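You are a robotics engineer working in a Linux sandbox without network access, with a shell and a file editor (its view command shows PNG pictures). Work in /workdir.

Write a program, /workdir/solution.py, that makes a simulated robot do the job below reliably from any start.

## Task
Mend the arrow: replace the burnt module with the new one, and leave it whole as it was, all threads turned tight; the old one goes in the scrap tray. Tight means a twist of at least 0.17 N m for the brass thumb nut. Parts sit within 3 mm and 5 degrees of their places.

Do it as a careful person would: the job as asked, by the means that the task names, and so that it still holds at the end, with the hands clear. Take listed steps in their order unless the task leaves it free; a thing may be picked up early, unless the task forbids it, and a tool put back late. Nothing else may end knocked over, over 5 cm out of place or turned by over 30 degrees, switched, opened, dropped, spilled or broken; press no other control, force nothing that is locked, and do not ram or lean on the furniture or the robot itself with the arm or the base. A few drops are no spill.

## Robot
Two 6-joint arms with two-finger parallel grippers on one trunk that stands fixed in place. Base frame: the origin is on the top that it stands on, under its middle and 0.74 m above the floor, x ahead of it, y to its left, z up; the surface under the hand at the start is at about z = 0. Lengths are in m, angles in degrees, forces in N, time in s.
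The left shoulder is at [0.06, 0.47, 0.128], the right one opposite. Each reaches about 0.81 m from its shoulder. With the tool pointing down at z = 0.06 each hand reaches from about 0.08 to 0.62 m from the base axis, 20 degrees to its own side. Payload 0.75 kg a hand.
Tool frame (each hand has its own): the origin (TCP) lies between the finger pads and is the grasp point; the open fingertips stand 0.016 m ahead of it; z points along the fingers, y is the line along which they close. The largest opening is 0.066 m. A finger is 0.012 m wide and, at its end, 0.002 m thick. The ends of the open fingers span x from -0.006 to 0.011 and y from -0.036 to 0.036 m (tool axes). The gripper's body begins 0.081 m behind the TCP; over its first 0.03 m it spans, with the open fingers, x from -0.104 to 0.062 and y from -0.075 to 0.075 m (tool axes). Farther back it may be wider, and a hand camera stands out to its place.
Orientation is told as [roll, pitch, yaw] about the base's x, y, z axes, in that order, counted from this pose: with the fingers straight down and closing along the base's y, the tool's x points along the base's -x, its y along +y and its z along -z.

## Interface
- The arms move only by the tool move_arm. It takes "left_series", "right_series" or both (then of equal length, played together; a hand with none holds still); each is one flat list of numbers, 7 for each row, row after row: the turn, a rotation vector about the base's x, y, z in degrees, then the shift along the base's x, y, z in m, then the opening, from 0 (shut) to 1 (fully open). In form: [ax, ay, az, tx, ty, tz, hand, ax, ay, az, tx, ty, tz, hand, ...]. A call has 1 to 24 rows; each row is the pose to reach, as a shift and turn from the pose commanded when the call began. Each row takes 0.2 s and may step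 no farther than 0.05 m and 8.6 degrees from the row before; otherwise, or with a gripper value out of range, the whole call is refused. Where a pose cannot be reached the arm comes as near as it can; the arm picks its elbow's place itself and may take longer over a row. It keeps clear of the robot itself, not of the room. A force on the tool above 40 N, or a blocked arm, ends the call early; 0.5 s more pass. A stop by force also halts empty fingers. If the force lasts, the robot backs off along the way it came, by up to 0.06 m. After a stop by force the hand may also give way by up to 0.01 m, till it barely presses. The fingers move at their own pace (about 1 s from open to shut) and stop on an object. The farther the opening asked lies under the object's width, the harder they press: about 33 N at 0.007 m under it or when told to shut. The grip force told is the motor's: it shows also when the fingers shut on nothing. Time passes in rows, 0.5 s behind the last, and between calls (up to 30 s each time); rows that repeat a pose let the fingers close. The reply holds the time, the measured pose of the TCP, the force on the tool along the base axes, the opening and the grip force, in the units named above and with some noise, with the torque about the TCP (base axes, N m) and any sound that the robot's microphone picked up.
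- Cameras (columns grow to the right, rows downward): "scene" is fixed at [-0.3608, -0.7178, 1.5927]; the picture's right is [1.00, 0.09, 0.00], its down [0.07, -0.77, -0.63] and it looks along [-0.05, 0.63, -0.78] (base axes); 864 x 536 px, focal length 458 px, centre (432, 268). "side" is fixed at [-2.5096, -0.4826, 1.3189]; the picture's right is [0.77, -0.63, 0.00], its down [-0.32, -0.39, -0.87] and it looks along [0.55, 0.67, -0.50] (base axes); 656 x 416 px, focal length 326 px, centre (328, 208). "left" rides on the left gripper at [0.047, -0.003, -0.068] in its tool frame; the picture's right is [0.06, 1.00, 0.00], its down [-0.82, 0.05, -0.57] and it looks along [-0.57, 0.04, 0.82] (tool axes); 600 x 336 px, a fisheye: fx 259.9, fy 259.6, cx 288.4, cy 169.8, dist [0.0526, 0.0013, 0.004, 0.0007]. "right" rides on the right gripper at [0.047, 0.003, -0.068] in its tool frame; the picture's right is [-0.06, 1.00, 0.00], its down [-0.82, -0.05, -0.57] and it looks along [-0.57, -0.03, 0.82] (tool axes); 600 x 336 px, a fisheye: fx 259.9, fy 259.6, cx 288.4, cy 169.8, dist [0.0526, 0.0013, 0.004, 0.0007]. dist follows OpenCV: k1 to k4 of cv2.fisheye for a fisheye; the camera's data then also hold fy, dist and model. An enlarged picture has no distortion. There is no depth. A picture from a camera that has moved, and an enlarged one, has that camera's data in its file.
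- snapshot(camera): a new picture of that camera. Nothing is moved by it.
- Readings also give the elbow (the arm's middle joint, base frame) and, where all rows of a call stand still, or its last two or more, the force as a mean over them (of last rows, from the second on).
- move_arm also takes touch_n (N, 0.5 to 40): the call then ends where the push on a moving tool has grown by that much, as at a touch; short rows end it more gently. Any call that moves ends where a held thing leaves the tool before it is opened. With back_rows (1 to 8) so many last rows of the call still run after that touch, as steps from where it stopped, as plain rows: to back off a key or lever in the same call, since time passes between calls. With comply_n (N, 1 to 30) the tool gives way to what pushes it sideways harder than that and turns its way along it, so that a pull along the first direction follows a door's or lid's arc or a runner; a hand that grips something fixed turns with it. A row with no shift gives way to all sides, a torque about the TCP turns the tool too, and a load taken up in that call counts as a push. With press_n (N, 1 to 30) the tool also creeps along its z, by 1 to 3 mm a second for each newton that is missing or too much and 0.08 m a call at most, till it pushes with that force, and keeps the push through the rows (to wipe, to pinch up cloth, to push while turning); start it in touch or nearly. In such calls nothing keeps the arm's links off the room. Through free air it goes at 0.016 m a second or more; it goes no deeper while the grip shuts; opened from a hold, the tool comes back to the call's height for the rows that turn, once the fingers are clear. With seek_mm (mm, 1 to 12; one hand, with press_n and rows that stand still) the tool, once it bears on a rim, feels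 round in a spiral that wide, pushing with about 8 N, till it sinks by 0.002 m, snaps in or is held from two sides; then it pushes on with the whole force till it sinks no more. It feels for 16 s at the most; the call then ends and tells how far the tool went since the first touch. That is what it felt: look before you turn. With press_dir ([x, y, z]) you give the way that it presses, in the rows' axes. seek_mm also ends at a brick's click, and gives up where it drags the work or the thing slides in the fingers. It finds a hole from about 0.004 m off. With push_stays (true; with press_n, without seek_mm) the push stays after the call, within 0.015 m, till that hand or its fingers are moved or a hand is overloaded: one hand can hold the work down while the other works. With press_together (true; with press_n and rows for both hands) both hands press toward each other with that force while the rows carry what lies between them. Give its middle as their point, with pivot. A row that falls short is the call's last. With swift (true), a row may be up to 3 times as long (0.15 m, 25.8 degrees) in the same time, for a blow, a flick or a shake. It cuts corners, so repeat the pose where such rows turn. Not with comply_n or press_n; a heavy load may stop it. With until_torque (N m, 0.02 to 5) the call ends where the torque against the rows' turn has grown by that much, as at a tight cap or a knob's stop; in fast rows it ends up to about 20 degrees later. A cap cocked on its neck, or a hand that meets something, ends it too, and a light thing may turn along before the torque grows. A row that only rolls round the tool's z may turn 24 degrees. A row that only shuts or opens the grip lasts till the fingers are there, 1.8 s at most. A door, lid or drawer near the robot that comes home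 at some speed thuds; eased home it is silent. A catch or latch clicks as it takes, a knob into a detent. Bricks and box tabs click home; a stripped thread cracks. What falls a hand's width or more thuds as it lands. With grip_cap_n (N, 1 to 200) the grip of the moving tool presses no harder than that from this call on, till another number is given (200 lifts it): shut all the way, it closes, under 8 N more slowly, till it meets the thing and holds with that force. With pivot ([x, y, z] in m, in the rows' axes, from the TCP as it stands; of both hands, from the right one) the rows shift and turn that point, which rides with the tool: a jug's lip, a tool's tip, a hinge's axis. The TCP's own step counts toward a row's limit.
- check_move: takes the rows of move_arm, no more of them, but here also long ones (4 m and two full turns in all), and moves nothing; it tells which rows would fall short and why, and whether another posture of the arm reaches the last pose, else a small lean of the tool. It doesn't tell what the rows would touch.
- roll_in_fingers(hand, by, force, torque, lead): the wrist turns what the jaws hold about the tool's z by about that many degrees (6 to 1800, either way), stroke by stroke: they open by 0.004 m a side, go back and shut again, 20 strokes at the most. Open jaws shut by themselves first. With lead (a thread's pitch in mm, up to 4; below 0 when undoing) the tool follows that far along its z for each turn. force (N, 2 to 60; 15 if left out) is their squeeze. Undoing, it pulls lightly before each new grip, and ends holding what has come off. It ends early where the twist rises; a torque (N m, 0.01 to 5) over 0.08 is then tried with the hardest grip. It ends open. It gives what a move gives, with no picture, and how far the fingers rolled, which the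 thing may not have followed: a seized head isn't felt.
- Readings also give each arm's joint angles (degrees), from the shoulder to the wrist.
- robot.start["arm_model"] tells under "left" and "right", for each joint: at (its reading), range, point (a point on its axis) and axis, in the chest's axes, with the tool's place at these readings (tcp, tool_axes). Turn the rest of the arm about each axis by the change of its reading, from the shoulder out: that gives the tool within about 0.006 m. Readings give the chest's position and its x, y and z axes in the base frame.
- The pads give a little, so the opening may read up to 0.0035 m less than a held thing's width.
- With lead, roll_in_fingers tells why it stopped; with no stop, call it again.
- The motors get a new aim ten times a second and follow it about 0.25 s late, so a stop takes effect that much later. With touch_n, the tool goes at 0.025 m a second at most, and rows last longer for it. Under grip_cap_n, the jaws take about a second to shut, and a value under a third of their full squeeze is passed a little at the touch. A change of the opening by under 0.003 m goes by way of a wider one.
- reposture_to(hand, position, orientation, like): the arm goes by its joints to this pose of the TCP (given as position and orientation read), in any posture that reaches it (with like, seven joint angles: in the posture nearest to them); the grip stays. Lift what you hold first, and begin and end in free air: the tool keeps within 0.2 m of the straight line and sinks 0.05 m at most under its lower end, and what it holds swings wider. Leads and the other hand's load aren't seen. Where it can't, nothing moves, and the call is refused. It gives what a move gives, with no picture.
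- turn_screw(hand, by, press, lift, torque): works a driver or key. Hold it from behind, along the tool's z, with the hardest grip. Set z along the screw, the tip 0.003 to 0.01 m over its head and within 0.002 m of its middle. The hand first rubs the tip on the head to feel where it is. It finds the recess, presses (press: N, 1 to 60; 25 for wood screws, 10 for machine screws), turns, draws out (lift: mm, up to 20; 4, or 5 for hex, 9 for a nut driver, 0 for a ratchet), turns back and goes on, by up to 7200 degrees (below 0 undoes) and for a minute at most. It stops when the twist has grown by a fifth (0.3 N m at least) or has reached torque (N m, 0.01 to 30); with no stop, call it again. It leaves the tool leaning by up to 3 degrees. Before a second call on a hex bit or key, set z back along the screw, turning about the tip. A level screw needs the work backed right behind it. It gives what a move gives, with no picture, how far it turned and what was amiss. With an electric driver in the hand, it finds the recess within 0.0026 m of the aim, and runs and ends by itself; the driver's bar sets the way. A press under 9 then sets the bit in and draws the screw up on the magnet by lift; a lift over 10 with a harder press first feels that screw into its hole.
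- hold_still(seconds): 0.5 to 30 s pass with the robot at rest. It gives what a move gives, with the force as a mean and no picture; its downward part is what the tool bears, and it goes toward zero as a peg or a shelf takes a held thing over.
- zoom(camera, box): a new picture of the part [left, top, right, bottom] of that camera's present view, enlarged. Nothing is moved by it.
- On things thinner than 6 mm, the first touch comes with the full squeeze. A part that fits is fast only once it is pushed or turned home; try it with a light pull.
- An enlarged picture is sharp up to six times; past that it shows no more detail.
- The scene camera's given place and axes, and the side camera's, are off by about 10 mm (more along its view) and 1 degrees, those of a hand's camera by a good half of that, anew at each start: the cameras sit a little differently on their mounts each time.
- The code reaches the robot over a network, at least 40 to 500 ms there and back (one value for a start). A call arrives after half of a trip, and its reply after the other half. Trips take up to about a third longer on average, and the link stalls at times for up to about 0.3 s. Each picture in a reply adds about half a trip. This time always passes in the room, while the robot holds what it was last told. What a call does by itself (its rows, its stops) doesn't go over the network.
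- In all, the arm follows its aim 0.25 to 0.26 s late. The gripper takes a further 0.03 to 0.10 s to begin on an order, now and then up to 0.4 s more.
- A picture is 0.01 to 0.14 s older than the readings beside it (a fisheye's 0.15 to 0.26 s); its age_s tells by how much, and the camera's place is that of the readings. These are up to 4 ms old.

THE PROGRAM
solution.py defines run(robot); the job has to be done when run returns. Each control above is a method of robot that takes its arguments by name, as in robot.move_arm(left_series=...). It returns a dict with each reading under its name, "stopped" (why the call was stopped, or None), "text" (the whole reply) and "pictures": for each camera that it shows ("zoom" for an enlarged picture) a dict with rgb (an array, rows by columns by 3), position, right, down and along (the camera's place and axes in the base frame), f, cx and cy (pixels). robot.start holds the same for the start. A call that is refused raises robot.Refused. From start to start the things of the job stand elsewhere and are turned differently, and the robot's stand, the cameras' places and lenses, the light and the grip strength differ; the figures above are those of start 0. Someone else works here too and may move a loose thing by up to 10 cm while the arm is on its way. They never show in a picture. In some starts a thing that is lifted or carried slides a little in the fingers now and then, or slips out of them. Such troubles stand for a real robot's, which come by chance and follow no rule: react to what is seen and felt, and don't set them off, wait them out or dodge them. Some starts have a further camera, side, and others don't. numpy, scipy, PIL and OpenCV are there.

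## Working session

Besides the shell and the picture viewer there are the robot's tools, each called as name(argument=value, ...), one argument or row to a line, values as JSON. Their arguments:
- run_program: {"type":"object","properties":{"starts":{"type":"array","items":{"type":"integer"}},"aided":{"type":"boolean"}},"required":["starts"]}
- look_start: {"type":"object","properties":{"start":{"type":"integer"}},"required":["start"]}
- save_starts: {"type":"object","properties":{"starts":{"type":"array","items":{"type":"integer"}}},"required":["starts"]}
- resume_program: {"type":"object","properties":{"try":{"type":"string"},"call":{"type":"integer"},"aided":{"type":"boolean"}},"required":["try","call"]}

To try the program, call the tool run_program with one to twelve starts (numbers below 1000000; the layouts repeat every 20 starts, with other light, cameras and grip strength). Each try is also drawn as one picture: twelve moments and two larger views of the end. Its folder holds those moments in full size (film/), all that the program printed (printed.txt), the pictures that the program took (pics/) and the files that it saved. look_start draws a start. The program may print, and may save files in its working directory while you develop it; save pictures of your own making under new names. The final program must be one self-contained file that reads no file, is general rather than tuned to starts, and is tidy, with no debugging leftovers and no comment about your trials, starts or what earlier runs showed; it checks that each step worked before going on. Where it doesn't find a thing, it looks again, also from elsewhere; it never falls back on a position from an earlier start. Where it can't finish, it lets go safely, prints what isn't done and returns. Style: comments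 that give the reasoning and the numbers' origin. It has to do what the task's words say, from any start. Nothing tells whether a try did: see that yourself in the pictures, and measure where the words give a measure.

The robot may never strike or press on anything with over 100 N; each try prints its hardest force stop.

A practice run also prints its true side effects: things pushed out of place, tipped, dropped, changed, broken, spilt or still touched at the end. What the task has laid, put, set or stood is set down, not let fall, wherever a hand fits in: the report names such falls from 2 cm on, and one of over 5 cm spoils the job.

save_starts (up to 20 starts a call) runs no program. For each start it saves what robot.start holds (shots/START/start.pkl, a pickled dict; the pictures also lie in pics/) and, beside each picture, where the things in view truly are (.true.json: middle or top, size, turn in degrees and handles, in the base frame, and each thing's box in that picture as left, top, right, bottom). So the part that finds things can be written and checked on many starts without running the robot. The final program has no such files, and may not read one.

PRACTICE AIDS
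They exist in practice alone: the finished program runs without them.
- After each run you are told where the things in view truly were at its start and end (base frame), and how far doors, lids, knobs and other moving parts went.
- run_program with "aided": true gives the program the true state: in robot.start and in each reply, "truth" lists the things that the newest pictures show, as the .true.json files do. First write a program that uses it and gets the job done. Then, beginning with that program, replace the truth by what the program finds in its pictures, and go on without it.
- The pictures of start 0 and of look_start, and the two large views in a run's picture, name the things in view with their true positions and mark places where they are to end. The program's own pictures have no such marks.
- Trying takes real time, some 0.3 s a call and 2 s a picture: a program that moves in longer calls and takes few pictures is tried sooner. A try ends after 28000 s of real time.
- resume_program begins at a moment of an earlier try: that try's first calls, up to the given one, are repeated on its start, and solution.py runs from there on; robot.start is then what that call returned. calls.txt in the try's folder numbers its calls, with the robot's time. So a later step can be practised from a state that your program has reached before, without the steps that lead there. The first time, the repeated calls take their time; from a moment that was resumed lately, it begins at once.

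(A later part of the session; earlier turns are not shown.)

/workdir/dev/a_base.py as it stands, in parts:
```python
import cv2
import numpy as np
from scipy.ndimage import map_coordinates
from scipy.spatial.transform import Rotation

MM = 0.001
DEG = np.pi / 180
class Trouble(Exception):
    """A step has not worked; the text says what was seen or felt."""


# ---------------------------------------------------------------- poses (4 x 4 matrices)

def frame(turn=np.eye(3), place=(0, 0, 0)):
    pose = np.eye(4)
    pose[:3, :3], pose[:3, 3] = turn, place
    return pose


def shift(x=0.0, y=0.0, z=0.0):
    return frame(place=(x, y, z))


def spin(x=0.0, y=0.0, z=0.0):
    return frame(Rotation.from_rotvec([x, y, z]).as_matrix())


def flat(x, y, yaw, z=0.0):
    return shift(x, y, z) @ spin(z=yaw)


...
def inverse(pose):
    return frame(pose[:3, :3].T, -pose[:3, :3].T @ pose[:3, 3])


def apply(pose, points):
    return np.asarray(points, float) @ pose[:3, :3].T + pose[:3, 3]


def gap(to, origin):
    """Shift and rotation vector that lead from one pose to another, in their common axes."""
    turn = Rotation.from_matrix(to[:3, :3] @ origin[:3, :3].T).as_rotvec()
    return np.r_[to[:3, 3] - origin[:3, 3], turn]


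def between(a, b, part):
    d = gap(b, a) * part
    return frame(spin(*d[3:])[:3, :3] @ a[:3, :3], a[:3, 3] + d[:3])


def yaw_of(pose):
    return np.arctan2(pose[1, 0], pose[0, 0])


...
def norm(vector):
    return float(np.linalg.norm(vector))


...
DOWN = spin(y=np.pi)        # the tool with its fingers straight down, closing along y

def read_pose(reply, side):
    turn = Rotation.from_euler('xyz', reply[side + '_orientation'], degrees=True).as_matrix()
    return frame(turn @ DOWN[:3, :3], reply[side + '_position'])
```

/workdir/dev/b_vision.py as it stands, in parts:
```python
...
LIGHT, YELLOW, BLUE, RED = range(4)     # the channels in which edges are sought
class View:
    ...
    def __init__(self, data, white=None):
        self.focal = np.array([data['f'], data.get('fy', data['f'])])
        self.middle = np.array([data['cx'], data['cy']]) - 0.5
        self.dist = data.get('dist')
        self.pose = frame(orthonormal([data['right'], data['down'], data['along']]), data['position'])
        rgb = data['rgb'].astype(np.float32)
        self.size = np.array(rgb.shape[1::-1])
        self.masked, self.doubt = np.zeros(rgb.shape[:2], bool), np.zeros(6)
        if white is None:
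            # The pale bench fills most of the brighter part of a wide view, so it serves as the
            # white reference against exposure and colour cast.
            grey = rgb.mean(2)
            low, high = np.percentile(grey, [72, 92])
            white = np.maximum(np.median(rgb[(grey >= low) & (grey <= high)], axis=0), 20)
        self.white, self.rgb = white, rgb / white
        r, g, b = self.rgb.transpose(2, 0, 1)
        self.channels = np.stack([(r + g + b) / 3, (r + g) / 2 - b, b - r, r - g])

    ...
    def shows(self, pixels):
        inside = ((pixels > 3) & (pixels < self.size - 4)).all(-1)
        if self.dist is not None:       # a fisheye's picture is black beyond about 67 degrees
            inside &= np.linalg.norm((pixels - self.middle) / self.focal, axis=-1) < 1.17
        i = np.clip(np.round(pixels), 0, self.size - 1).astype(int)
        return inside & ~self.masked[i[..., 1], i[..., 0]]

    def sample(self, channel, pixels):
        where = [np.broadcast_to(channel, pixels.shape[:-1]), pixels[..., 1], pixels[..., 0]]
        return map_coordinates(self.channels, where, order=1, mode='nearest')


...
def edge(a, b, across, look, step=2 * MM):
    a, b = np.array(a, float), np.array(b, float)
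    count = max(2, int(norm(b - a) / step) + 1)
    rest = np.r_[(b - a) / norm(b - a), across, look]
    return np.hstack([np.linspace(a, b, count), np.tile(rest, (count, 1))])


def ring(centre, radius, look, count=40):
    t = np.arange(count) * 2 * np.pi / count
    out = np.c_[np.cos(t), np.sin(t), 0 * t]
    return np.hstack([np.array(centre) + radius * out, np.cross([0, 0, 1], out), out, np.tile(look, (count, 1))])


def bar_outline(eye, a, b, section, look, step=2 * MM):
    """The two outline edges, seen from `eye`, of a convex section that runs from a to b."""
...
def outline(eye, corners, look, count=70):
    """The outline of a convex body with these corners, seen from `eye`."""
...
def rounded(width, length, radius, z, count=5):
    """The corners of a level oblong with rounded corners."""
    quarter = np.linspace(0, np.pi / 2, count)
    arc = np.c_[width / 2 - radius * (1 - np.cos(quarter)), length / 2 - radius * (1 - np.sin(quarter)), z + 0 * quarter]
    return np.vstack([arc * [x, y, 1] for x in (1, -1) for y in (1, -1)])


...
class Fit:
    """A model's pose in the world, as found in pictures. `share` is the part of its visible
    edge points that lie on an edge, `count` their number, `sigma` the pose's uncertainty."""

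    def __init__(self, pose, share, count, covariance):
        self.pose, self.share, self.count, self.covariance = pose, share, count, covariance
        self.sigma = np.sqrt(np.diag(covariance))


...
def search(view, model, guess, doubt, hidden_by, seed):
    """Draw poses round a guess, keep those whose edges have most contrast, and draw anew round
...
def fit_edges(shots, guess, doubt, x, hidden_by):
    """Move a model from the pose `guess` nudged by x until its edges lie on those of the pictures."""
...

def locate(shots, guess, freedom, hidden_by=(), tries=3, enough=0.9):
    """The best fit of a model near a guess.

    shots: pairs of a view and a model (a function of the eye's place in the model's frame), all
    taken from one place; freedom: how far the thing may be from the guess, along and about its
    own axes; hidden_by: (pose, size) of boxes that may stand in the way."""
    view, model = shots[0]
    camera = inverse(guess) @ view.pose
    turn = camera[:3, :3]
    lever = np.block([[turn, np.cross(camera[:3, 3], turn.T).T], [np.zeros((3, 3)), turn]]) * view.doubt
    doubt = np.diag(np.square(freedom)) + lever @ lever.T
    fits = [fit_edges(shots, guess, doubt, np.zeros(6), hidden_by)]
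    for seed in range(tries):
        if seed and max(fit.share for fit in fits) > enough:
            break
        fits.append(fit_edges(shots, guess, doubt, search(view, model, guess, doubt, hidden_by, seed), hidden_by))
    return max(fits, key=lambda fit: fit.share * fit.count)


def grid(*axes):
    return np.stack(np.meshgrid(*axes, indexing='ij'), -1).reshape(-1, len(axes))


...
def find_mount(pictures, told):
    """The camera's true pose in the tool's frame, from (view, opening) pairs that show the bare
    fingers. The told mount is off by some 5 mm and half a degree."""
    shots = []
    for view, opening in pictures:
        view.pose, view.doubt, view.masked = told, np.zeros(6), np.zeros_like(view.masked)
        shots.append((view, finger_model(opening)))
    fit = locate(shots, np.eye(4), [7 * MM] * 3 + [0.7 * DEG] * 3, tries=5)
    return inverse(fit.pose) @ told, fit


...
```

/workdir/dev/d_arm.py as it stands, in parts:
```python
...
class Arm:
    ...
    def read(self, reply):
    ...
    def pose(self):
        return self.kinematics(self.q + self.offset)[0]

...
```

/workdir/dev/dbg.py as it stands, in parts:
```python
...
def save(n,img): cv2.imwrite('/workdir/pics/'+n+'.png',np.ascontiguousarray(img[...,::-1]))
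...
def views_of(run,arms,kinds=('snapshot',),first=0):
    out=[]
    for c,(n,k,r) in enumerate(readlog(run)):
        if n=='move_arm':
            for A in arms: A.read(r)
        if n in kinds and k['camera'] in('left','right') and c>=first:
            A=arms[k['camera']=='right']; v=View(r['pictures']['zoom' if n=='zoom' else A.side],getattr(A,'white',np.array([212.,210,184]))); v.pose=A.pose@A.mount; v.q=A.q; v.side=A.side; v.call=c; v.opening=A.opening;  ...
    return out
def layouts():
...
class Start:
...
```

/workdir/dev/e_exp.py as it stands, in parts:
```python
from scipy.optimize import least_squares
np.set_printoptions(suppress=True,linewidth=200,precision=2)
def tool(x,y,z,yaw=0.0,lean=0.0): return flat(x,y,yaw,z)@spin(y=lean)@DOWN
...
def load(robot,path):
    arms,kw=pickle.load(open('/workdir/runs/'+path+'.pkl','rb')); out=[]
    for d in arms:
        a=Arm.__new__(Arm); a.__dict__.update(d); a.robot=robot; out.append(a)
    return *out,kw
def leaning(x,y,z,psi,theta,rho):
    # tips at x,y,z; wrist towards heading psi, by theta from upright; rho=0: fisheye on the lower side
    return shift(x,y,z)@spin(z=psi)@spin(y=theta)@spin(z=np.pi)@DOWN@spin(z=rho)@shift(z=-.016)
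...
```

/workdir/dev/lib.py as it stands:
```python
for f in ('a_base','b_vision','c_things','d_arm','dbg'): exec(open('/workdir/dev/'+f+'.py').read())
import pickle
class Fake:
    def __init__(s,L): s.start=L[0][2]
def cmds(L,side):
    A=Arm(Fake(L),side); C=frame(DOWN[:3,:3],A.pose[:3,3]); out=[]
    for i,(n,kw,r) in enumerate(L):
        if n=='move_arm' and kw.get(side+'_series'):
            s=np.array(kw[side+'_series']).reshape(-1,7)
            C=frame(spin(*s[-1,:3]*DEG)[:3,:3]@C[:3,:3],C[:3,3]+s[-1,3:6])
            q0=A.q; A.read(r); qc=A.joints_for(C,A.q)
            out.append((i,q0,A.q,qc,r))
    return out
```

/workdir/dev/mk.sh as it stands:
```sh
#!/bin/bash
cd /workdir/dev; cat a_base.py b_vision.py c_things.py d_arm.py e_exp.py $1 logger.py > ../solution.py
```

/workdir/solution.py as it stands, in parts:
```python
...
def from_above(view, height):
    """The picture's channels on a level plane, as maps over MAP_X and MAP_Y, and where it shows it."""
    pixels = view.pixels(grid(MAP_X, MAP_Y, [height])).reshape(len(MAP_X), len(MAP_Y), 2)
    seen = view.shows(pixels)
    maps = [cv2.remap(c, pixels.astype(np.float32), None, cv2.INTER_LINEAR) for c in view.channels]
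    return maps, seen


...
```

View /workdir/pics/m.png

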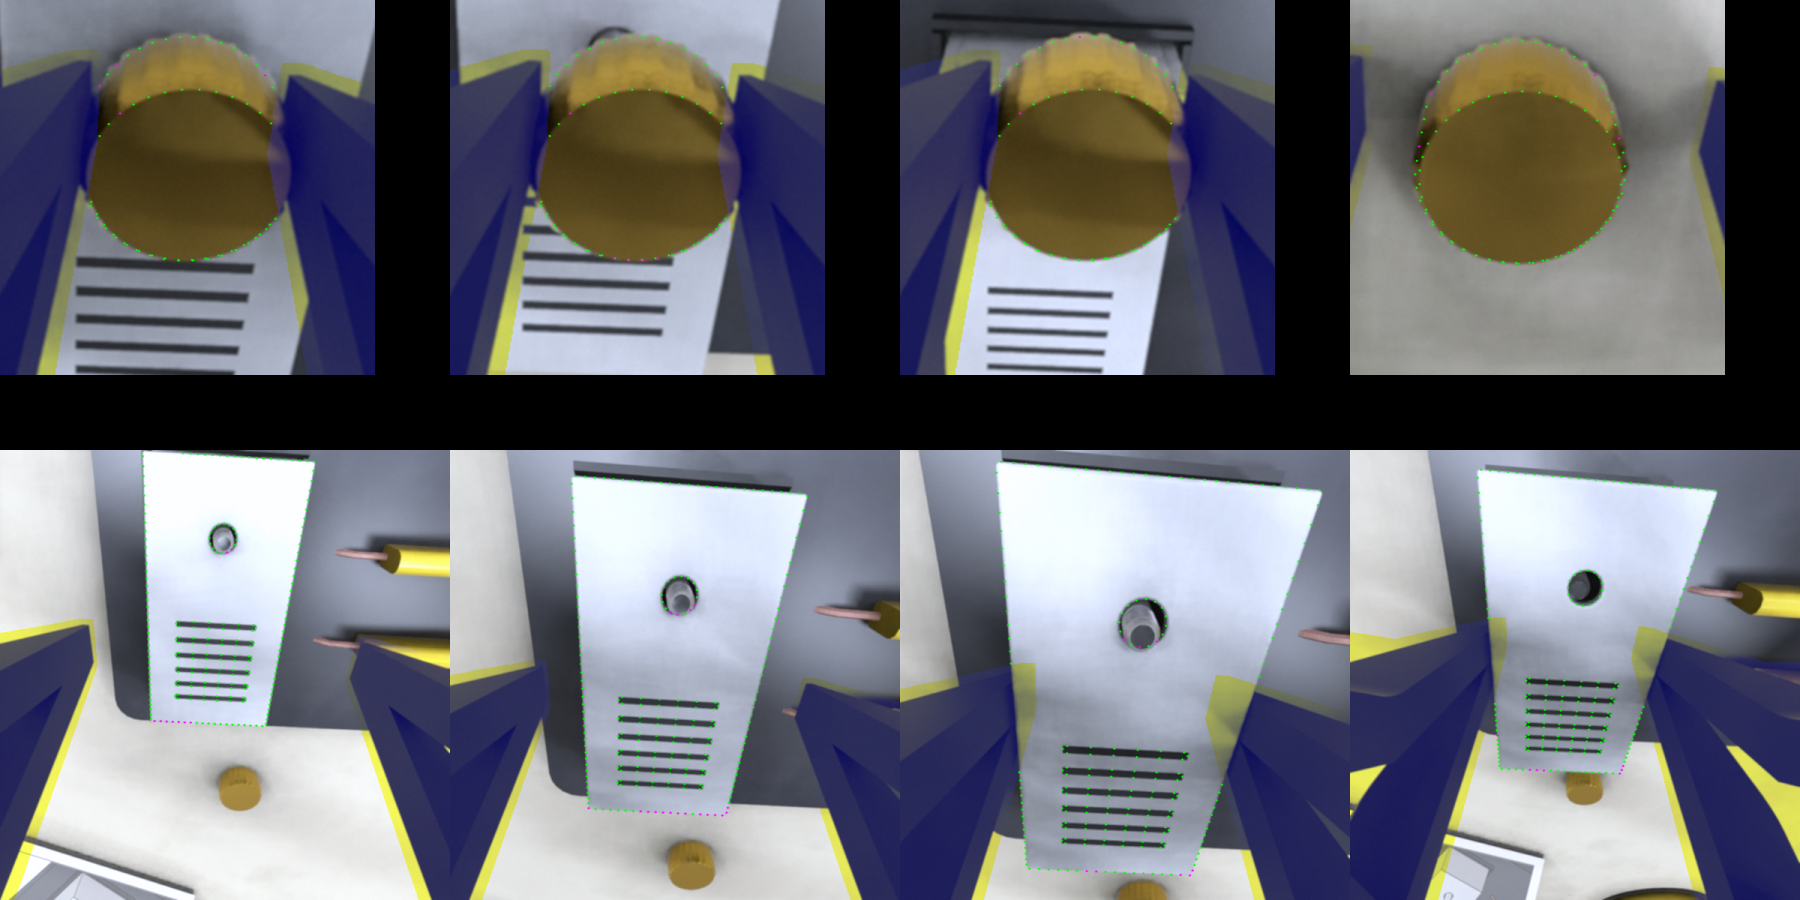

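```bash
cd /workdir/dev; cat > t26.py <<'E'
exec(open('lib.py').read())
Ls=layouts()
print(list(Ls[0]))
f=lambda P:f'({P[0,3]*1000:4.0f},{P[1,3]*1000:4.0f},{yaw_of(P)/DEG:4.0f})'
for s,T in enumerate(Ls):
    st=Start(s).start
    B=T['arrow sign board']; ext=max(apply(B,rounded(.24,.132,.012,0))[:,0].max(),apply(T['scrap tray'],rounded(.11,.09,.01,0))[:,0].max(),T['new module'][0,3]+.025)
    print(s,'B',f(B),'nut',f(T['brass thumb nut']),'new',f(T['new module']),'tray',f(T['scrap tray']),'leaf',f(T['arrow sign leaflet']),'gap',round((T['arrow sign leaflet'][0,3]-.0965-ext)*1000),np.array(st['left_position']),np.array(st['right_position']))
for n in Ls[0]:
    if 'neon' in n: print(n,[f(T[n]) for T in Ls[:6] if n in T])
print(Start(0).start['arm_model']['left']['range'])
import matplotlib; matplotlib.use('Agg')
E
python3 t26.py 2>&1 | tail -32
```

```text
['arrow sign board', 'grey hood', 'new module', 'brass thumb nut', 'scrap tray', 'arrow sign leaflet', 'blue neon vee', 'long blue neon stroke', 'yellow neon reel', 'orange neon curl', 'orange neon arc']
0 B ( 179, 191,-132) nut ( 110, 152,-132) new ( 170, -61, 155) tray ( 339, -49, 135) leaf ( 557,  44, -93) gap 55 [0.28 0.43 0.34] [0.29 0.01 0.21]
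1 B ( 234, 134,-128) nut ( 168,  90,-128) new ( 175,-145,-141) tray ( 345,-115, -90) leaf ( 517,  38, -89) gap 31 [0.32 0.16 0.28] [ 0.27 -0.09  0.21]
2 B ( 275, 147,-102) nut ( 235,  79,-102) new ( 257, -24,-171) tray ( 345,-115, -90) leaf ( 538,  51, -96) gap 52 [0.28 0.21 0.28] [ 0.34 -0.11  0.21]
3 B ( 318, 133,-135) nut ( 248,  97,-135) new ( 174,-166,-113) tray ( 345,-115, -90) leaf ( 567,  18, -91) gap 26 [0.29 0.2  0.28] [ 0.33 -0.13  0.21]
4 B ( 189, 158, -87) nut ( 168,  82, -87) new ( 200,-138, -10) tray ( 302,-100,  24) leaf ( 579,  41, -83) gap 115 [0.38 0.29 0.25] [ 0.34 -0.07  0.21]
5 B ( 232, 179,-107) nut ( 186, 114,-107) new ( 264,   4, -93) tray ( 301,-120, 154) leaf ( 558,  15, -92) gap 95 [0.4  0.4  0.26] [ 0.35 -0.03  0.21]
6 B ( 358, 123, -82) nut ( 344,  45, -82) new ( 284,-113,  69) tray ( 395,-115, -90) leaf ( 590,  39, -93) gap 53 [0.32 0.14 0.26] [ 0.33 -0.11  0.21]
7 B ( 219, 109, -87) nut ( 199,  33, -87) new ( 241,-153,-173) tray ( 399, 165, 128) leaf ( 611,  31, -93) gap 50 [0.36 0.21 0.21] [ 0.34 -0.09  0.21]
8 B ( 216,  65, -38) nut ( 259,  -1, -38) new ( 411,  89,  62) tray ( 308,-151, -79) leaf ( 579,   8, -83) gap 46 [0.4  0.25 0.21] [ 0.32 -0.14  0.21]
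9 B ( 188,  90, -84) nut ( 171,  12, -84) new ( 286,-115, -53) tray ( 395, -65, -90) leaf ( 557, 114, -88) gap 21 [0.31 0.17 0.23] [ 0.33 -0.11  0.24]
10 B ( 176, 138, -68) nut ( 181,  59, -68) new ( 152,-118, -10) tray ( 295,-137,  99) leaf ( 554,   8, -93) gap 111 [0.37 0.19 0.21] [ 0.34 -0.1   0.21]
11 B ( 313, 122, -88) nut ( 290,  46, -88) new ( 390, -87, -34) tray ( 221,-164,  69) leaf ( 547,  15, -87) gap 35 [0.33 0.13 0.25] [ 0.34 -0.09  0.21]
12 B ( 192,  84, -54) nut ( 216,   8, -54) new ( 297,-160,-135) tray ( 395, -65, -90) leaf ( 574,  88, -87) gap 37 [0.33 0.12 0.21] [ 0.33 -0.13  0.21]
13 B ( 178,  97, -83) nut ( 162,  19, -83) new ( 212, -90,-100) tray ( 369, -19, -95) leaf ( 543,  34, -93) gap 29 [0.3  0.19 0.29] [ 0.33 -0.13  0.25]
14 B ( 333, 153, -86) nut ( 313,  76, -86) new ( 230, -21, -80) tray ( 301,-122, 118) leaf ( 538,  44, -86) gap 35 [0.44 0.35 0.21] [ 0.34 -0.11  0.24]
15 B ( 153,  23, -92) nut ( 126, -52, -92) new ( 369, 169,  -3) tray ( 345,-115, -90) leaf ( 539, -41, -89) gap 48 [0.33 0.13 0.26] [ 0.37 -0.2   0.21]
16 B ( 227, 157, -63) nut ( 239,  79, -63) new ( 163,-119,  80) tray ( 276,-152,  82) leaf ( 571,  -8, -90) gap 138 [0.35 0.23 0.21] [ 0.35 -0.04  0.21]
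17 B ( 382, 149, -61) nut ( 396,  71, -61) new ( 162, 103,  90) tray ( 278, -88, 125) leaf ( 620, 114, -91) gap 30 [0.3  0.18 0.25] [ 0.34 -0.09  0.21]
18 B ( 131, 207, -89) nut ( 108, 132, -89) new ( 309,  11,-135) tray ( 347, 204, 118) leaf ( 556, 103, -94) gap 51 [0.32 0.46 0.26] [0.29 0.01 0.21]
19 B ( 192,  71,-106) nut ( 147,   6,-106) new ( 337,  62,  46) tray ( 395, -65, -90) leaf ( 586,  83, -83) gap 49 [0.32 0.15 0.26] [ 0.34 -0.08  0.21]
blue neon vee ['( 295,-315, -86)', '( 294,-315, -86)', '( 295,-315, -86)', '( 294,-315, -86)', '( 345,-265, -86)', '( 294,-315, -86)']
long blue neon stroke ['( 195,-315, -93)', '( 195,-315, -93)', '( 195,-315, -93)', '( 195,-315, -93)', '( 245,-265, -93)', '( 195,-315, -93)']
yellow neon reel ['( 545, 405,-138)', '( 545, 405,-138)', '( 545, 405,-138)', '( 545, 405,-138)', '( 595, 455,-138)', '( 545, 405,-138)']
orange neon curl ['( 392,-340, -98)', '( 391,-340, -98)', '( 392,-340, -98)', '( 391,-340, -98)', '( 442,-290, -98)', '( 391,-340, -98)']
orange neon arc ['( 225, 714,-180)', '( 225, 714, 180)']
[[-175.0, 175.0], [-104.0, 70.0], [0.0, 0.0], [2.0, 178.0], [-175.0, 175.0], [-105.0, 126.0], [-175.0, 175.0]]
Traceback (most recent call last):
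  File "/workdir/dev/t26.py", line 12, in <module>
    import matplotlib; matplotlib.use('Agg')
    ^^^^^^^^^^^^^^^^^
ModuleNotFoundError: No module named 'matplotlib'
```

```bash
cd /workdir/dev; cat > c_things.py <<'E'


# ---------------------------------------------------------------- the things

CELL = 2 * MM                               # of the maps of the bench
MAP_X = np.arange(-0.06, 0.62, CELL)        # all of the bench that the hands can work on
MAP_Y = np.arange(-0.50, 0.50, CELL)


def from_above(view, height):
    """The picture's channels on a level plane, as maps over MAP_X and MAP_Y, and where it shows it."""
    pixels = view.pixels(grid(MAP_X, MAP_Y, [height])).reshape(len(MAP_X), len(MAP_Y), 2)
    return [cv2.remap(c, pixels.astype(np.float32), None, cv2.INTER_LINEAR) for c in view.channels], view.shows(pixels)


def ramp(values, low, high):
    return np.clip((values - low) / (high - low), 0, 1).astype(np.float32)


def oblong(width, length, x=0.0, y=0.0):
    return np.array([(-1, -1), (1, -1), (1, 1), (-1, 1)]) * [width / 2, length / 2] + [x, y]


def patch(size):
    """The pattern of a plain patch with other colours round it, as weighted polygons."""
    return [(oblong(*size[:2] + 30 * MM), -0.25), (oblong(*size[:2] + 6 * MM), 0), (oblong(*size[:2]), 1)]


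def matches(layers, yaws, count):
    """The best places and turns for a pattern. layers: pairs of a map and the polygons sought in it."""
    half = int(max(np.linalg.norm(corners, axis=1).max() for _, shapes in layers for corners, _ in shapes) / CELL) + 1
    best = np.full(layers[0][0].shape, -np.inf, np.float32)
    turn = np.zeros_like(best)
    for yaw in yaws:
        score = 0
        for values, shapes in layers:
            tile = np.zeros((2 * half + 1,) * 2, np.float32)
            for corners, weight in shapes:
                cells = apply(spin(z=yaw), np.pad(corners, ((0, 0), (0, 1))))[:, 1::-1] / CELL + half
                cv2.fillPoly(tile, [np.round(cells * 16).astype(np.int32)], float(weight), shift=4)
            score = score + cv2.filter2D(values, -1, tile / np.maximum(tile, 0).sum(), borderType=cv2.BORDER_CONSTANT)
        turn[score > best] = yaw
        best = np.maximum(best, score)
    found = []
    while len(found) < count and best.max() / len(layers) > 0.15:
        i, j = np.unravel_index(best.argmax(), best.shape)
        found.append(flat(MAP_X[i], MAP_Y[j], turn[i, j]))
        cv2.circle(best, (int(j), int(i)), half * 2 // 3, -np.inf, -1)
    return found


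class Thing:
    """A part of the job. Its frame has its origin in the middle of its underside. `pose` is where it
    was last seen, and `seat` its place on the board while it sits there. All sizes were measured
    by fitting these models to pictures from several sides."""

    rests = [np.eye(4)]                 # the ways in which it can lie
    yaws = np.arange(0, 180, 10) * DEG  # the turns in which its pattern is sought

    def __init__(self, seat=None):
        self.seat, self.pose = seat, None

    @property
    def middle(self):
        return apply(self.pose, [0, 0, self.size[2] / 2])

    @property
    def upright(self):
        return self.pose[2, 2] > 0.75

    def footing(self):
        """The level frame under its middle, and its size along the axes of that frame."""
        up = abs(self.pose[2, :3]).argmax()
        order = [i for i in range(3) if i != up] + [up]
        x, y, z = self.middle
        return flat(x, y, np.arctan2(*self.pose[1::-1, order[0]]), z - self.size[up] / 2), self.size[order]

    def lying(self, rest):
        """Its pose when it lies on the origin, turned by `rest`."""
        corners = apply(rest @ shift(z=self.size[2] / 2), grid(*np.c_[-self.size, self.size] / 2))
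        return shift(*-corners.mean(0)[:2], -corners[:, 2].min()) @ rest

    def guesses(self, view):
        """Where on the bench its colours and its shape show in the picture."""
        for rest in self.rests:
            size = abs(rest[:3, :3] @ self.size)
            maps, seen = from_above(view, 0.7 * max(size[2], 0.024))
            for place in matches([(tint * seen, shapes) for tint, shapes in self.pattern(maps, size)], self.yaws, 3):
                yield place @ self.lying(rest)

    def faced(self, view):
        """Set the pose the right way round where the outline leaves that open. Tells if it could."""
        return True


class Board(Thing):
    """Its x runs from the arrow to the hood; the parts sit on it with the same axes."""

    name, size, yaws = 'sign', np.array([240, 132, 12]) * MM, np.arange(0, 360, 8) * DEG
    SOCKET, HOOD, NUT = shift(75 * MM, 15 * MM, 12 * MM), shift(75 * MM, 0, 12 * MM), shift(75 * MM, -25 * MM, 40 * MM)
    # The arrow's strokes: 8.4 mm wide and 16 mm high, with a half-round top.
    STROKES = np.array([[(-68, 18.1), (12, 18.1)], [(-68, -18.1), (12, -18.1)],
                        [(-112.6, 0), (-64.1, 47)], [(-112.6, 0), (-64.1, -47)]]) * MM
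    # What stands on it for good: the arrow, the socket's frame and the stud.
    FIXTURES = [(shift(-52 * MM), np.array([130, 100, 28]) * MM), (SOCKET, np.array([31, 53, 5]) * MM),
                (shift(75 * MM, -25 * MM), np.array([6, 6, 47]) * MM)]

    def model(self, eye):
        up, bars = np.array([0, 0, 1.0]), []
        for a, b in np.pad(self.STROKES, ((0, 0), (0, 0), (0, 1))):
            along = (b - a) / norm(b - a)
            section = [(np.cross(up, along) * 4.2 * np.cos(t) + up * z) * MM
                       for t in np.linspace(0, np.pi, 9) for z in (12, 24.1 + 4.2 * np.sin(t))]
            bars.append(bar_outline(eye, a + along * 12 * MM, b - along * 5 * MM, section, (YELLOW, -1, 0.15), 3 * MM))
        for out in np.array([(1, 0, 0), (-1, 0, 0), (0, 1, 0), (0, -1, 0)]):
            inner, half = abs(out) @ [12.4, 23.4, 0], np.cross(up, out) * (abs(out) @ [21, 10, 0]) * MM
            section = [(out * (inner + x) + up * z) * MM for x, z in ((0, 0), (3.1, 0), (3.1, 5), (2, 5), (0, 3.5))]
            bars.append(bar_outline(eye, self.SOCKET[:3, 3] - half, self.SOCKET[:3, 3] + half, section, (LIGHT, -1, 0.15), 3 * MM))
        bars = np.vstack(bars)
        plate = np.vstack([rounded(*self.size[:2], 12 * MM, z) for z in (0, self.size[2])])
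        return np.vstack([outline(eye, plate, (LIGHT, 1, 0.13), 200), bars[bars[:, 2] > 14 * MM]])     # feet lie in shadow

    def pattern(self, maps, size):
        strokes = [(np.array([a + side, b + side, b - side, a - side]), 1) for a, b in self.STROKES
                   for side in [(b - a)[::-1] * [-1, 1] / norm(b - a) * 6 * MM]]
        plate = oblong(*size[:2])
        return [(cv2.GaussianBlur(ramp(maps[YELLOW], 0.12, 0.3), (0, 0), 1.5), [(plate, -0.15)] + strokes),
                (ramp(maps[LIGHT], 0.9, 0.6) - 0.5, [(plate * 1.25, -1), (plate, 1)])]


class Tray(Thing):
    name, size, FLOOR = 'scrap tray', np.array([110, 90, 24]) * MM, 4 * MM

    def model(self, eye):
        corners = [rounded(*self.size[:2] - narrower * MM, 10 * MM, z * MM) for narrower, z in ((5, 0), (0, 21.5), (0, 24))]
        return outline(eye, np.vstack(corners), (RED, -1, 0.1), 120)

    def pattern(self, maps, size):
        return [(ramp(maps[RED], 0.1, 0.2), patch(size))]


class Hood(Thing):
    name, size, yaws = 'hood', np.array([48, 92, 28]) * MM, np.arange(0, 360, 10) * DEG

    def model(self, eye):
        """Its top: the rim, the hole for the stud and the six slits. The top is bluer than the bench
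        and lighter than the board, so the rim is sought in both channels."""
        top = self.size[2]
        rows = [outline(eye, rounded(*self.size[:2], 0.1 * MM, top, 2), look, 50) for look in ((LIGHT, 0, 0.08), (BLUE, -1, 0.04))]
        rows.append(ring([0, -25 * MM, top], 4.2 * MM, (LIGHT, 1, 0.15), 16))
        for y in (3.35 + 6 * np.arange(6)) * MM:
            for way in (1, -1):
                rows.append(edge([-12 * MM, y + way * MM, top], [12 * MM, y + way * MM, top], (0, way, 0), (LIGHT, 1, 0.15), 8 * MM))
        return np.vstack(rows)

    def pattern(self, maps, size):
        slits = cv2.morphologyEx(maps[LIGHT], cv2.MORPH_BLACKHAT, np.ones((3, 3)))
        return [(ramp(maps[BLUE], 0.02, 0.08) * ramp(maps[LIGHT], 0.45, 0.65), patch(size)),
                (ramp(slits, 0.05, 0.15), [(oblong(*size[:2] - 8 * MM), -0.5), (oblong(28 * MM, 32 * MM, 0, 18 * MM), 1)])]


class Nut(Thing):
    name, size, rests = 'thumb nut', np.array([24.6, 24.6, 14]) * MM, [np.eye(4), spin(y=np.pi / 2)]

    def model(self, eye):
        corners = [ring([0, 0, z * MM], r * MM, (0, 0, 0), 32)[:, :3] for r, z in ((11.5, 0), (12.3, 0.8), (12.3, 13.2), (11.5, 14))]
        face = ring([0, 0, self.size[2] * (eye[2] > self.size[2] / 2)], 11.7 * MM, (LIGHT, 0, 0.04), 30)
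        return np.vstack([outline(eye, np.vstack(corners), (YELLOW, -1, 0.1), 60), face])

    def pattern(self, maps, size):
        return [(ramp(maps[YELLOW], 0.1, 0.2) * ramp(maps[RED], 0.0, 0.05), patch(size))]


class Module(Thing):
    size, rests = np.array([24, 46, 19]) * MM, [np.eye(4), spin(y=np.pi / 2), spin(x=np.pi / 2)]

    def model(self, eye):
        width, length, height = self.size
        corners = [rounded(width - 2 * inset, length - 2 * inset, 1.4 * MM - inset, z, 3)
                   for inset, rise in np.array([(1.4, 0), (0.4, 0.4), (0, 1.4)]) * MM for z in (rise, height - rise)]
        return outline(eye, np.vstack(corners), self.look)


class BurntModule(Module):
    name, look = 'burnt module', (LIGHT, 1, 0.06)

    def pattern(self, maps, size):
        return [(ramp(maps[LIGHT], 0.45, 0.3) * ramp(maps[BLUE], 0.04, 0.01) * ramp(maps[RED], 0.15, 0.08), patch(size))]


class NewModule(Module):
    name, look = 'new module', (BLUE, -1, 0.1)

    def pattern(self, maps, size):
        return [(ramp(maps[BLUE], 0.15, 0.3), patch(size))]
E
cat > t27.py <<'E'
exec(open('lib.py').read()); exec(open('e_exp.py').read())
import time
L,R,kw=load(None,'016_start16/pulled'); B=kw['B']
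V=views_of('019_start16',(L,R),('snapshot','zoom'))
new=NewModule(); ims=[]
for k in (27,28,29,30):
    v=V[k]; v.doubt=np.array([.002]*3+[.01]*3); f=locate([(v,new.model)],flat(.159,-.114,80*DEG),[.004,.004,.001,.01,.01,.1])
    xs=np.arange(-12,12.1,.25)*MM; ys=np.arange(-23,23.1,.25)*MM
    px=v.pixels(apply(f.pose,grid(xs,ys,[.019]))).reshape(len(xs),len(ys),2).astype(np.float32)
    ims.append(cv2.resize(np.clip(cv2.remap(v.rgb.astype(np.float32),px,None,1)*210,0,255).astype(np.uint8).transpose(1,0,2)[::-1],None,fx=3,fy=3))
save('m',tile(ims,4))
for th in (Board(),Tray(),Hood(),Nut(),BurntModule(),NewModule()):
    for k in (7,9,15,27,29,34,35):
        t=time.time(); v=V[k]; v.doubt=np.array([.002]*3+[.01]*3); o=[]
        for g in th.guesses(v):
            f=locate([(v,th.model)],g,[.005,.005,.001,.01,.01,.15],tries=1); o.append(f'({f.pose[0,3]*1000:.0f},{f.pose[1,3]*1000:.0f},{yaw_of(f.pose)/DEG:.0f},{g[2,2]:.0f}) {f.share:.2f}/{f.count}')
        print(th.name,k,round(time.time()-t,1),*o)
E
python3 t27.py
```

```text
sign 7 1.8 (243,-116,127,1) 0.27/38 (257,-229,-98,1) 0.14/29
sign 9 2.0 (228,160,-63,1) 0.95/225 (511,441,91,1) 0.25/27 (557,329,-62,1) 0.17/21
sign 15 2.0 (465,392,142,1) 0.16/30 (227,159,-63,1) 0.95/167 (565,341,-19,1) 0.18/58
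sign 27 1.9 (322,-121,43,1) 0.08/13 (99,-462,89,1) 0.10/24
sign 29 1.8 (244,-195,-132,1) 0.06/12 (310,-94,82,1) 0.32/60
sign 34 1.6 (228,161,-63,1) 1.00/193
sign 35 1.7 (229,160,-63,1) 0.93/138 (588,-107,89,1) 0.17/34 (532,-208,-114,1) 0.22/33
scrap tray 7 0.9 (277,-150,82,1) 1.00/75 (273,-221,90,1) 0.10/10 (347,-150,19,1) 0.16/16
scrap tray 9 0.7 (270,-121,32,1) 0.19/7 (314,-74,60,1) 0.00/0 (334,-134,100,1) 0.00/0
scrap tray 15 0.4
scrap tray 27 0.8 (288,-161,172,1) 0.58/52 (276,-220,90,1) 0.19/19 (222,-145,89,1) 0.10/10
scrap tray 29 0.7 (288,-160,172,1) 0.48/49 (342,-165,171,1) 0.02/2 (278,-222,94,1) 0.22/14
scrap tray 34 0.6 (232,-142,121,1) 0.01/1 (284,-175,172,1) 0.53/16
scrap tray 35 0.4
hood 7 1.6 (329,-457,7,1) 0.29/47 (481,-107,0,1) 0.24/36 (471,-454,1,1) 0.27/45
hood 9 1.4 (373,277,113,1) 0.39/55 (573,111,-89,1) 0.12/20 (494,101,91,1) 0.25/41
hood 15 1.6 (592,154,-179,1) 0.17/27 (532,135,-85,1) 0.22/36 (461,143,-180,1) 0.30/48
hood 27 1.7 (221,-431,-1,1) 0.23/38 (502,-382,-128,1) 0.26/37 (496,-174,180,1) 0.26/39
hood 29 1.7 (486,-118,89,1) 0.39/61 (485,-191,79,1) 0.35/58 (500,-342,50,1) 0.26/38
hood 34 1.3 (-20,-23,127,1) 0.25/41
hood 35 1.5 (493,47,92,1) 0.18/27 (550,63,97,1) 0.14/22 (492,-62,91,1) 0.29/47
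thumb nut 7 1.3 (398,-340,20,1) 0.29/26 (243,-159,20,1) 0.13/10 (317,-168,70,1) 0.17/15 (378,-312,-53,0) 0.50/45 (400,-348,106,0) 0.42/38 (248,-160,65,0) 0.14/10
thumb nut 9 1.6 (355,167,61,1) 0.71/64 (320,-119,50,1) 0.34/31 (294,-98,70,1) 0.12/10 (353,161,112,0) 0.41/37 (605,153,34,0) 0.52/47 (612,225,-179,0) 0.29/26
thumb nut 15 1.6 (353,166,61,1) 0.62/56 (605,429,20,1) 0.28/25 (503,447,50,1) 0.33/30 (351,156,-168,0) 0.20/18 (237,171,112,0) 0.24/22 (198,254,4,0) 0.11/10
thumb nut 27 1.5 (398,-330,60,1) 0.41/37 (608,-132,30,1) 0.58/49 (258,-99,70,1) 0.34/30 (597,-132,-96,0) 0.21/17 (397,-332,72,0) 0.40/36 (589,-194,-135,0) 0.34/31
thumb nut 29 1.7 (323,-125,70,1) 0.22/20 (317,-201,70,1) 0.34/31 (246,-157,70,1) 0.29/26 (232,-133,-14,0) 0.19/17 (607,-100,39,0) 0.41/37 (294,-129,27,0) 0.26/23
thumb nut 34 1.6 (230,263,0,1) 0.41/37 (241,-162,10,1) 0.24/16 (237,-191,0,1) 0.44/31 (232,-152,-109,0) 0.17/15 (228,251,-14,0) 0.40/36 (235,-128,-65,0) 0.14/13
thumb nut 35 1.4 (602,-155,60,1) 0.41/37 (233,248,70,1) 0.38/33 (589,-218,30,1) 0.35/19 (593,-165,-61,0) 0.33/25 (584,-222,-167,0) 0.52/36 (239,175,53,0) 0.23/21
burnt module 7 2.2 (275,-146,20,1) 0.57/26 (592,-117,69,1) 0.22/15 (560,-118,91,1) 0.10/7 (267,-146,108,0) 0.57/26 (615,-112,-114,0) 0.49/34 (581,-125,-160,0) 0.26/18 (258,-130,110,0) 0.78/28 (553,-105,121,0) 0.25/13 (594,-88,20,0) 0.56/35
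burnt module 9 2.4 (195,246,74,1) 0.44/28 (490,329,57,1) 0.54/38 (471,347,34,1) 0.54/38 (193,237,-23,0) 0.42/26 (485,321,128,0) 0.63/44 (463,345,-39,0) 0.64/45 (137,353,20,0) 0.07/3 (191,221,150,0) 0.19/13 (450,300,140,0) 0.34/24
burnt module 15 2.0 (502,311,78,1) 0.37/26 (596,463,31,1) 0.46/32 (474,323,56,1) 0.39/27 (507,302,172,0) 0.61/43 (470,313,128,0) 0.66/46 (586,457,-45,0) 0.49/34 (473,285,-0,0) 0.23/16 (197,212,160,0) 0.26/15 (538,393,140,0) 0.29/20
burnt module 27 2.4 (62,-488,90,1) 0.00/0 (100,-488,89,1) 0.20/14 (56,-416,160,1) 0.00/0 (62,-500,90,0) 0.00/0 (100,-500,-178,0) 0.20/14 (38,-439,-88,0) 0.15/8 (54,-486,100,0) 0.05/3 (112,-481,0,0) 0.34/24 (603,-133,110,0) 0.02/1
burnt module 29 1.9 (270,-142,171,1) 0.53/37 (118,-359,30,1) 0.08/4 (220,27,60,1) 0.12/8 (278,-145,-110,0) 0.54/38 (108,-363,128,0) 0.06/3 (215,20,-21,0) 0.29/16 (247,-126,10,0) 0.30/21 (567,-129,60,0) 0.29/11 (103,-327,110,0) 0.06/3
burnt module 34 1.9 (224,246,65,1) 0.31/18 (229,153,122,1) 0.17/12 (215,200,27,1) 0.57/34 (225,241,110,0) 0.28/19 (230,173,-85,0) 0.13/9 (202,156,-42,0) 0.02/1 (-60,23,90,0) 0.29/16 (-60,-3,90,0) 0.19/11 (230,206,160,0) 0.17/12
burnt module 35 1.9 (227,229,155,1) 0.29/20 (221,197,27,1) 0.27/19 (226,162,118,1) 0.24/17 (231,168,134,0) 0.14/10 (235,223,44,0) 0.21/15 (209,195,121,0) 0.34/24 (225,204,160,0) 0.18/11 (227,142,140,0) 0.10/7 (212,178,140,0) 0.16/11
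new module 7 1.7 (295,-265,139,1) 0.51/27 (311,-345,60,1) 0.20/11 (503,-411,41,1) 0.60/33 (304,-272,69,0) 0.53/29 (306,-353,-28,0) 0.36/21 (499,-417,111,0) 0.70/33 (287,-230,50,0) 0.16/11 (292,-318,160,0) 0.26/12 (465,-377,130,0) 0.10/6
new module 9 1.4 (356,274,112,1) 0.26/14 (406,299,22,1) 0.43/30 (361,258,29,0) 0.26/16 (398,295,-76,0) 0.39/27 (336,251,10,0) 0.02/1
new module 15 1.0
new module 27 1.8 (298,-266,149,1) 0.27/14 (167,-116,79,1) 0.71/27 (509,-383,151,1) 0.40/28 (306,-271,68,0) 0.40/22 (165,-124,-20,0) 0.33/13 (519,-388,-174,0) 0.46/32 (169,-131,160,0) 0.27/15 (281,-247,70,0) 0.10/7 (465,-369,70,0) 0.05/3
new module 29 1.6 (168,-116,79,1) 0.91/64 (528,-366,61,1) 0.36/25 (135,-112,87,1) 0.54/15 (162,-124,167,0) 0.55/32 (541,-378,-164,0) 0.56/27 (136,-124,-15,0) 0.23/7 (162,-130,170,0) 0.46/32 (476,-338,60,0) 0.43/18 (441,-322,130,0) 0.23/16
new module 34 2.1 (201,-37,88,1) 0.31/22 (231,-48,60,1) 0.06/4 (168,-35,87,1) 0.16/11 (201,-46,-136,0) 1.00/70 (230,-48,-10,0) 0.17/12 (167,-44,-164,0) 0.19/13 (202,-44,150,0) 0.16/11 (215,-44,160,0) 0.16/11 (183,-43,170,0) 0.20/14
new module 35 2.0 (205,-37,88,1) 0.39/27 (194,-289,151,1) 0.16/7 (200,-254,150,1) 0.02/1 (202,-47,-11,0) 1.00/70 (202,-294,73,0) 0.17/8 (206,-263,74,0) 0.02/1 (199,-46,150,0) 0.14/10 (186,-247,120,0) 0.02/1 (183,-271,60,0) 0.18/7
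```

View /workdir/pics/m.png

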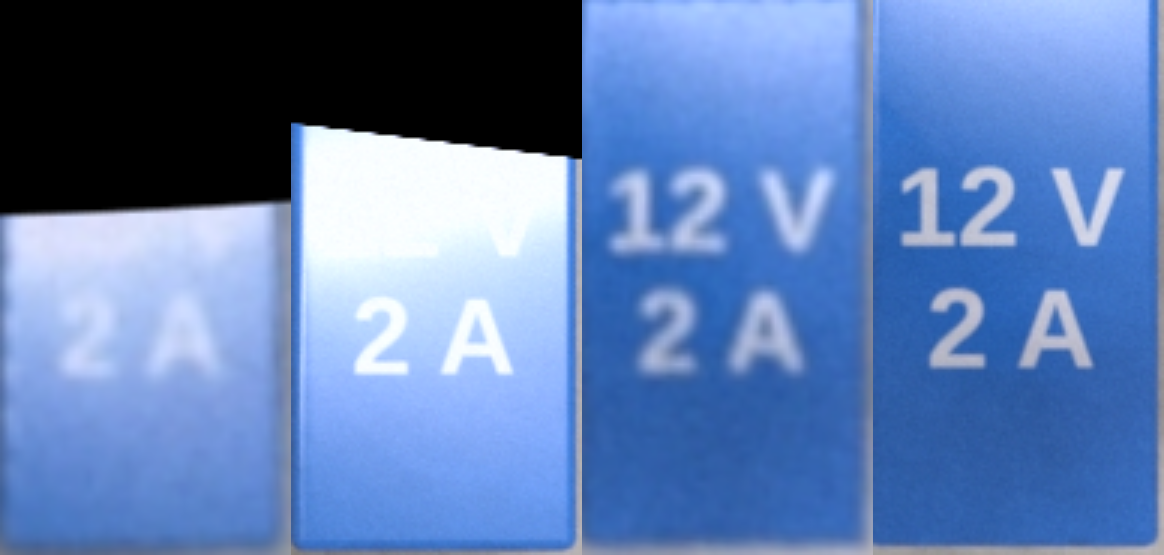

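```bash
cd /workdir/dev; python3 - <<'E'
s=open('b_vision.py').read()
a=s.index('def locate'); b=s.index('def grid')
s=s[:a]+'''def locate(shots, guess, axes, freedom, hidden_by=(), tries=3):
    """The best fit of a model near a guess.

    shots: pairs of a view and a model (a function of the eye's place in the model's frame), all
    taken from one place; freedom: how far the thing may be from the guess, along and about the
    axes of the pose `axes`; hidden_by: (pose, size) of boxes that may stand in the way."""
    view, model = shots[0]
    doubt = 1e-10 * np.eye(6)
    for pivot, amounts in ((axes, freedom), (view.pose, view.doubt)):
        pivot = inverse(guess) @ pivot
        turn = pivot[:3, :3]
        lever = np.block([[turn, np.cross(pivot[:3, 3], turn.T).T], [np.zeros((3, 3)), turn]]) * amounts
        doubt += lever @ lever.T
    fits = [fit_edges(shots, guess, doubt, np.zeros(6), hidden_by)]
    for seed in range(tries):
        if seed and max(fit.share for fit in fits) > 0.9:
            break
        fits.append(fit_edges(shots, guess, doubt, search(view, model, guess, doubt, hidden_by, seed), hidden_by))
    return max(fits, key=lambda fit: fit.share * fit.count)


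'''+s[b:]
s=s.replace("fit = locate(shots, np.eye(4), [7 * MM] * 3 + [0.7 * DEG] * 3, tries=5)","fit = locate(shots, np.eye(4), told, amounts(7, 7, 7, 0.7, 0.7, 0.7), tries=5)")
s=s.replace('''    edge points that lie on an edge, `count` their number, `sigma` the pose's uncertainty."""''','''    edge points that lie on an edge, and `count` their number."""''').replace("        self.sigma = np.sqrt(np.diag(covariance))\n","")
open('b_vision.py','w').write(s)
s=open('a_base.py').read()
s=s.replace("import cv2\n","from functools import lru_cache\nfrom itertools import product\n\nimport cv2\n").replace("from scipy.spatial","from scipy.optimize import least_squares\nfrom scipy.spatial")
s=s.replace('''or felt."""
''','''or felt."""


class Slipped(Trouble):
    """The thing that a hand held has left its fingers."""
''')
s=s.replace('''def between(a, b, part):
    d = gap(b, a) * part
    return frame(spin(*d[3:])[:3, :3] @ a[:3, :3], a[:3, 3] + d[:3])
''','''def amounts(*six):
    """Three lengths in mm and three angles in degrees, as m and radians."""
    return np.array(six) * np.repeat([MM, DEG], 3)


def apart(a, b):
    """One measure for the distance between two poses: a turn counts as its arc 0.1 m out."""
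    return norm(gap(a, b) * np.repeat([1, 0.1], 3))
''')
s=s.replace('''def read_pose(''','''def leaning(point, heading, lean, yaw):
    """The tool's pose at a point: fingers down, turned by yaw, then leant towards a heading."""
    return shift(*point) @ spin(z=heading) @ spin(y=lean) @ spin(z=yaw - heading) @ DOWN


def read_pose(''')
open('a_base.py','w').write(s)

s=open('c_things.py').read()
s+='''
    def faced(self, view):
        """The print on its top tells which way round it is."""
        scale, reach = 3 / MM, np.array([11.5, 11.5]) * MM
        ink = np.zeros((np.round(2 * reach * scale) + 1).astype(int), np.float32)
        for stroke in self.PRINT:
            cv2.polylines(ink, [np.round((np.array(stroke)[:, ::-1] * MM + reach) * scale).astype(np.int32)], False, 1.0, 3)
        ink = cv2.GaussianBlur(ink, (0, 0), 1.2)[3:-3, 3:-3]
        points = grid(*[np.linspace(-r, r, n + 6) for r, n in zip(reach, ink.shape)], [self.size[2]])
        over = turned_over(self.size)
        for pose in (self.pose, self.pose @ over):
            eye = apply(inverse(pose), view.pose[:3, 3]) - [0, 0, self.size[2]]
            pixels = view.pixels(apply(pose, points))
            if eye[2] < 0.4 * norm(eye) or view.shows(pixels).mean() < 0.8:
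                continue
            blue = view.sample(BLUE, pixels).reshape(np.add(ink.shape, 6))
            pale = cv2.morphologyEx(blue, cv2.MORPH_BLACKHAT, np.ones((13, 13)))
            scores = [cv2.matchTemplate(pale, np.ascontiguousarray(ink[::way, ::way]), cv2.TM_CCOEFF_NORMED).max() for way in (1, -1)]
            self.scores = scores, np.percentile(blue, 5), np.percentile(pale, 95)
            if max(scores) > 0.45 and abs(scores[0] - scores[1]) > 0.12:
                self.pose = pose @ spin(z=np.pi * np.argmax(scores))
                return True
            if np.percentile(blue, 5) > 0.15 and np.percentile(pale, 95) < 0.04:        # plain blue, and no glare
                self.pose = pose @ over
                return True
        return False
'''
s=s.replace('''    name, look = 'new module', (BLUE, -1, 0.1)
''','''    name, look = 'new module', (BLUE, -1, 0.1)
    # "12 V" over "2 A", as strokes on its top (mm). The print reads upright from the module's -y end.
    PRINT = [[(-9.2, 7.7), (-7.3, 8.7), (-7.3, 2.9), (-9.3, 2.9), (-5.3, 2.9)], [(3.3, 8.8), (6.2, 2.7), (9, 8.8)],
             [(-4, 7.5), (-2.2, 8.6), (-0.5, 7.2), (-4, 2.9), (0, 2.9)], [(1, -7.5), (3.6, -1.3), (6.2, -7.5)],
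             [(-6.6, -2.6), (-4.8, -1.5), (-3.1, -2.9), (-6.6, -7.2), (-2.6, -7.2)], [(2, -5.4), (5.2, -5.4)]]
''')
s=s.replace('''class Thing:''','''def turned_over(size):
    return shift(z=size[2]) @ spin(y=np.pi)


class Thing:''')
s=s.replace('''            for place in matches([(tint * seen, shapes) for tint, shapes in self.pattern(maps, size)], self.yaws, 3):
                yield place @ self.lying(rest)''','''            layers = [(tint * (seen & where), shapes) for tint, shapes in self.pattern(maps, size)]
            for place in matches(layers, self.yaws, 2):
                yield place @ self.lying(rest)''').replace('''    def guesses(self, view):
        """Where on the bench its colours and its shape show in the picture."""''','''    def guesses(self, view, where):
        """Its poses where its colours and its shape show in the picture, within the map `where`."""''')
s=s.replace('''MAP_Y = np.arange(-0.50, 0.50, CELL)
''','''MAP_Y = np.arange(-0.50, 0.50, CELL)
MAP = grid(MAP_X, MAP_Y).reshape(len(MAP_X), len(MAP_Y), 2)
''')
open('c_things.py','w').write(s)
E
cat > t27.py <<'E'
exec(open('lib.py').read()); exec(open('e_exp.py').read())
L,R,kw=load(None,'016_start16/pulled'); B=kw['B']
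V=views_of('019_start16',(L,R),('snapshot','zoom'))
new=NewModule(); ims=[]
for k in (27,28,29,30,35,36,37,31):
  for G in ([flat(.167,-.116,80*DEG),flat(.167,-.116,-100*DEG)] if k<31 else [flat(.202,-.038,-98*DEG)@new.lying(spin(y=np.pi/2))]):
    v=V[k]; v.doubt=np.array([.002]*3+[.01]*3); f=locate([(v,new.model)],G,flat(*G[:2,3],0),[.004,.004,.001,.01,.01,.1]); new.pose=f.pose; new.scores=None
    print(k,round(f.share,2),new.faced(v),new.scores,yaw_of(new.pose)/DEG)
E
python3 t27.py
```

```text
27 0.71 False None 79.29721027284839
27 0.68 False None -100.69349600004645Traceback (most recent call last):
  File "/workdir/dev/t27.py", line 8, in <module>
    print(k,round(f.share,2),new.faced(v),new.scores,yaw_of(new.pose)/DEG)
                             ~~~~~~~~~^^^
  File "<string>", line 223, in faced
cv2.error: OpenCV(4.12.0) /io/opencv/modules/imgproc/src/templmatch.cpp:1168: error: (-215:Assertion failed) (depth == CV_8U || depth == CV_32F) && type == _templ.type() && _img.dims() <= 2 in function 'matchTemplate'
```

```bash
cd /workdir/dev; sed -i 's/self.white, self.rgb = white, rgb \/ white/self.white, self.rgb = white, rgb \/ np.float32(white)/' b_vision.py; python3 t27.py
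```

```text
27 0.71 False None 79.29721052367071
27 0.68 False None -100.69349573350242
28 1.0 True ([np.float32(0.5727456), np.float32(0.22195885)], np.float32(0.17560665), np.float32(0.20607525)) 79.58622971313743
28 1.0 True ([np.float32(0.22189607), np.float32(0.5726709)], np.float32(0.17553923), np.float32(0.2073363)) 79.60498288668451
29 0.91 True ([np.float32(0.93259215), np.float32(0.29865775)], np.float32(0.2796497), np.float32(0.30452913)) 79.33625015621007
29 0.91 True ([np.float32(0.29838407), np.float32(0.93233156)], np.float32(0.2803738), np.float32(0.3057377)) 79.30339845898347
30 0.7 True ([np.float32(0.8967135), np.float32(0.27284852)], np.float32(0.1104797), np.float32(0.5313687)) 79.63002491297772
30 0.67 True ([np.float32(0.27307543), np.float32(0.8971732)], np.float32(0.11062964), np.float32(0.5314364)) 79.56869796123266
35 0.97 False None 18.353049158810954
36 1.0 False None 134.40329824762475
37 0.0 False None -98.00000000000001
31 0.0 False None -98.00000000000001
```

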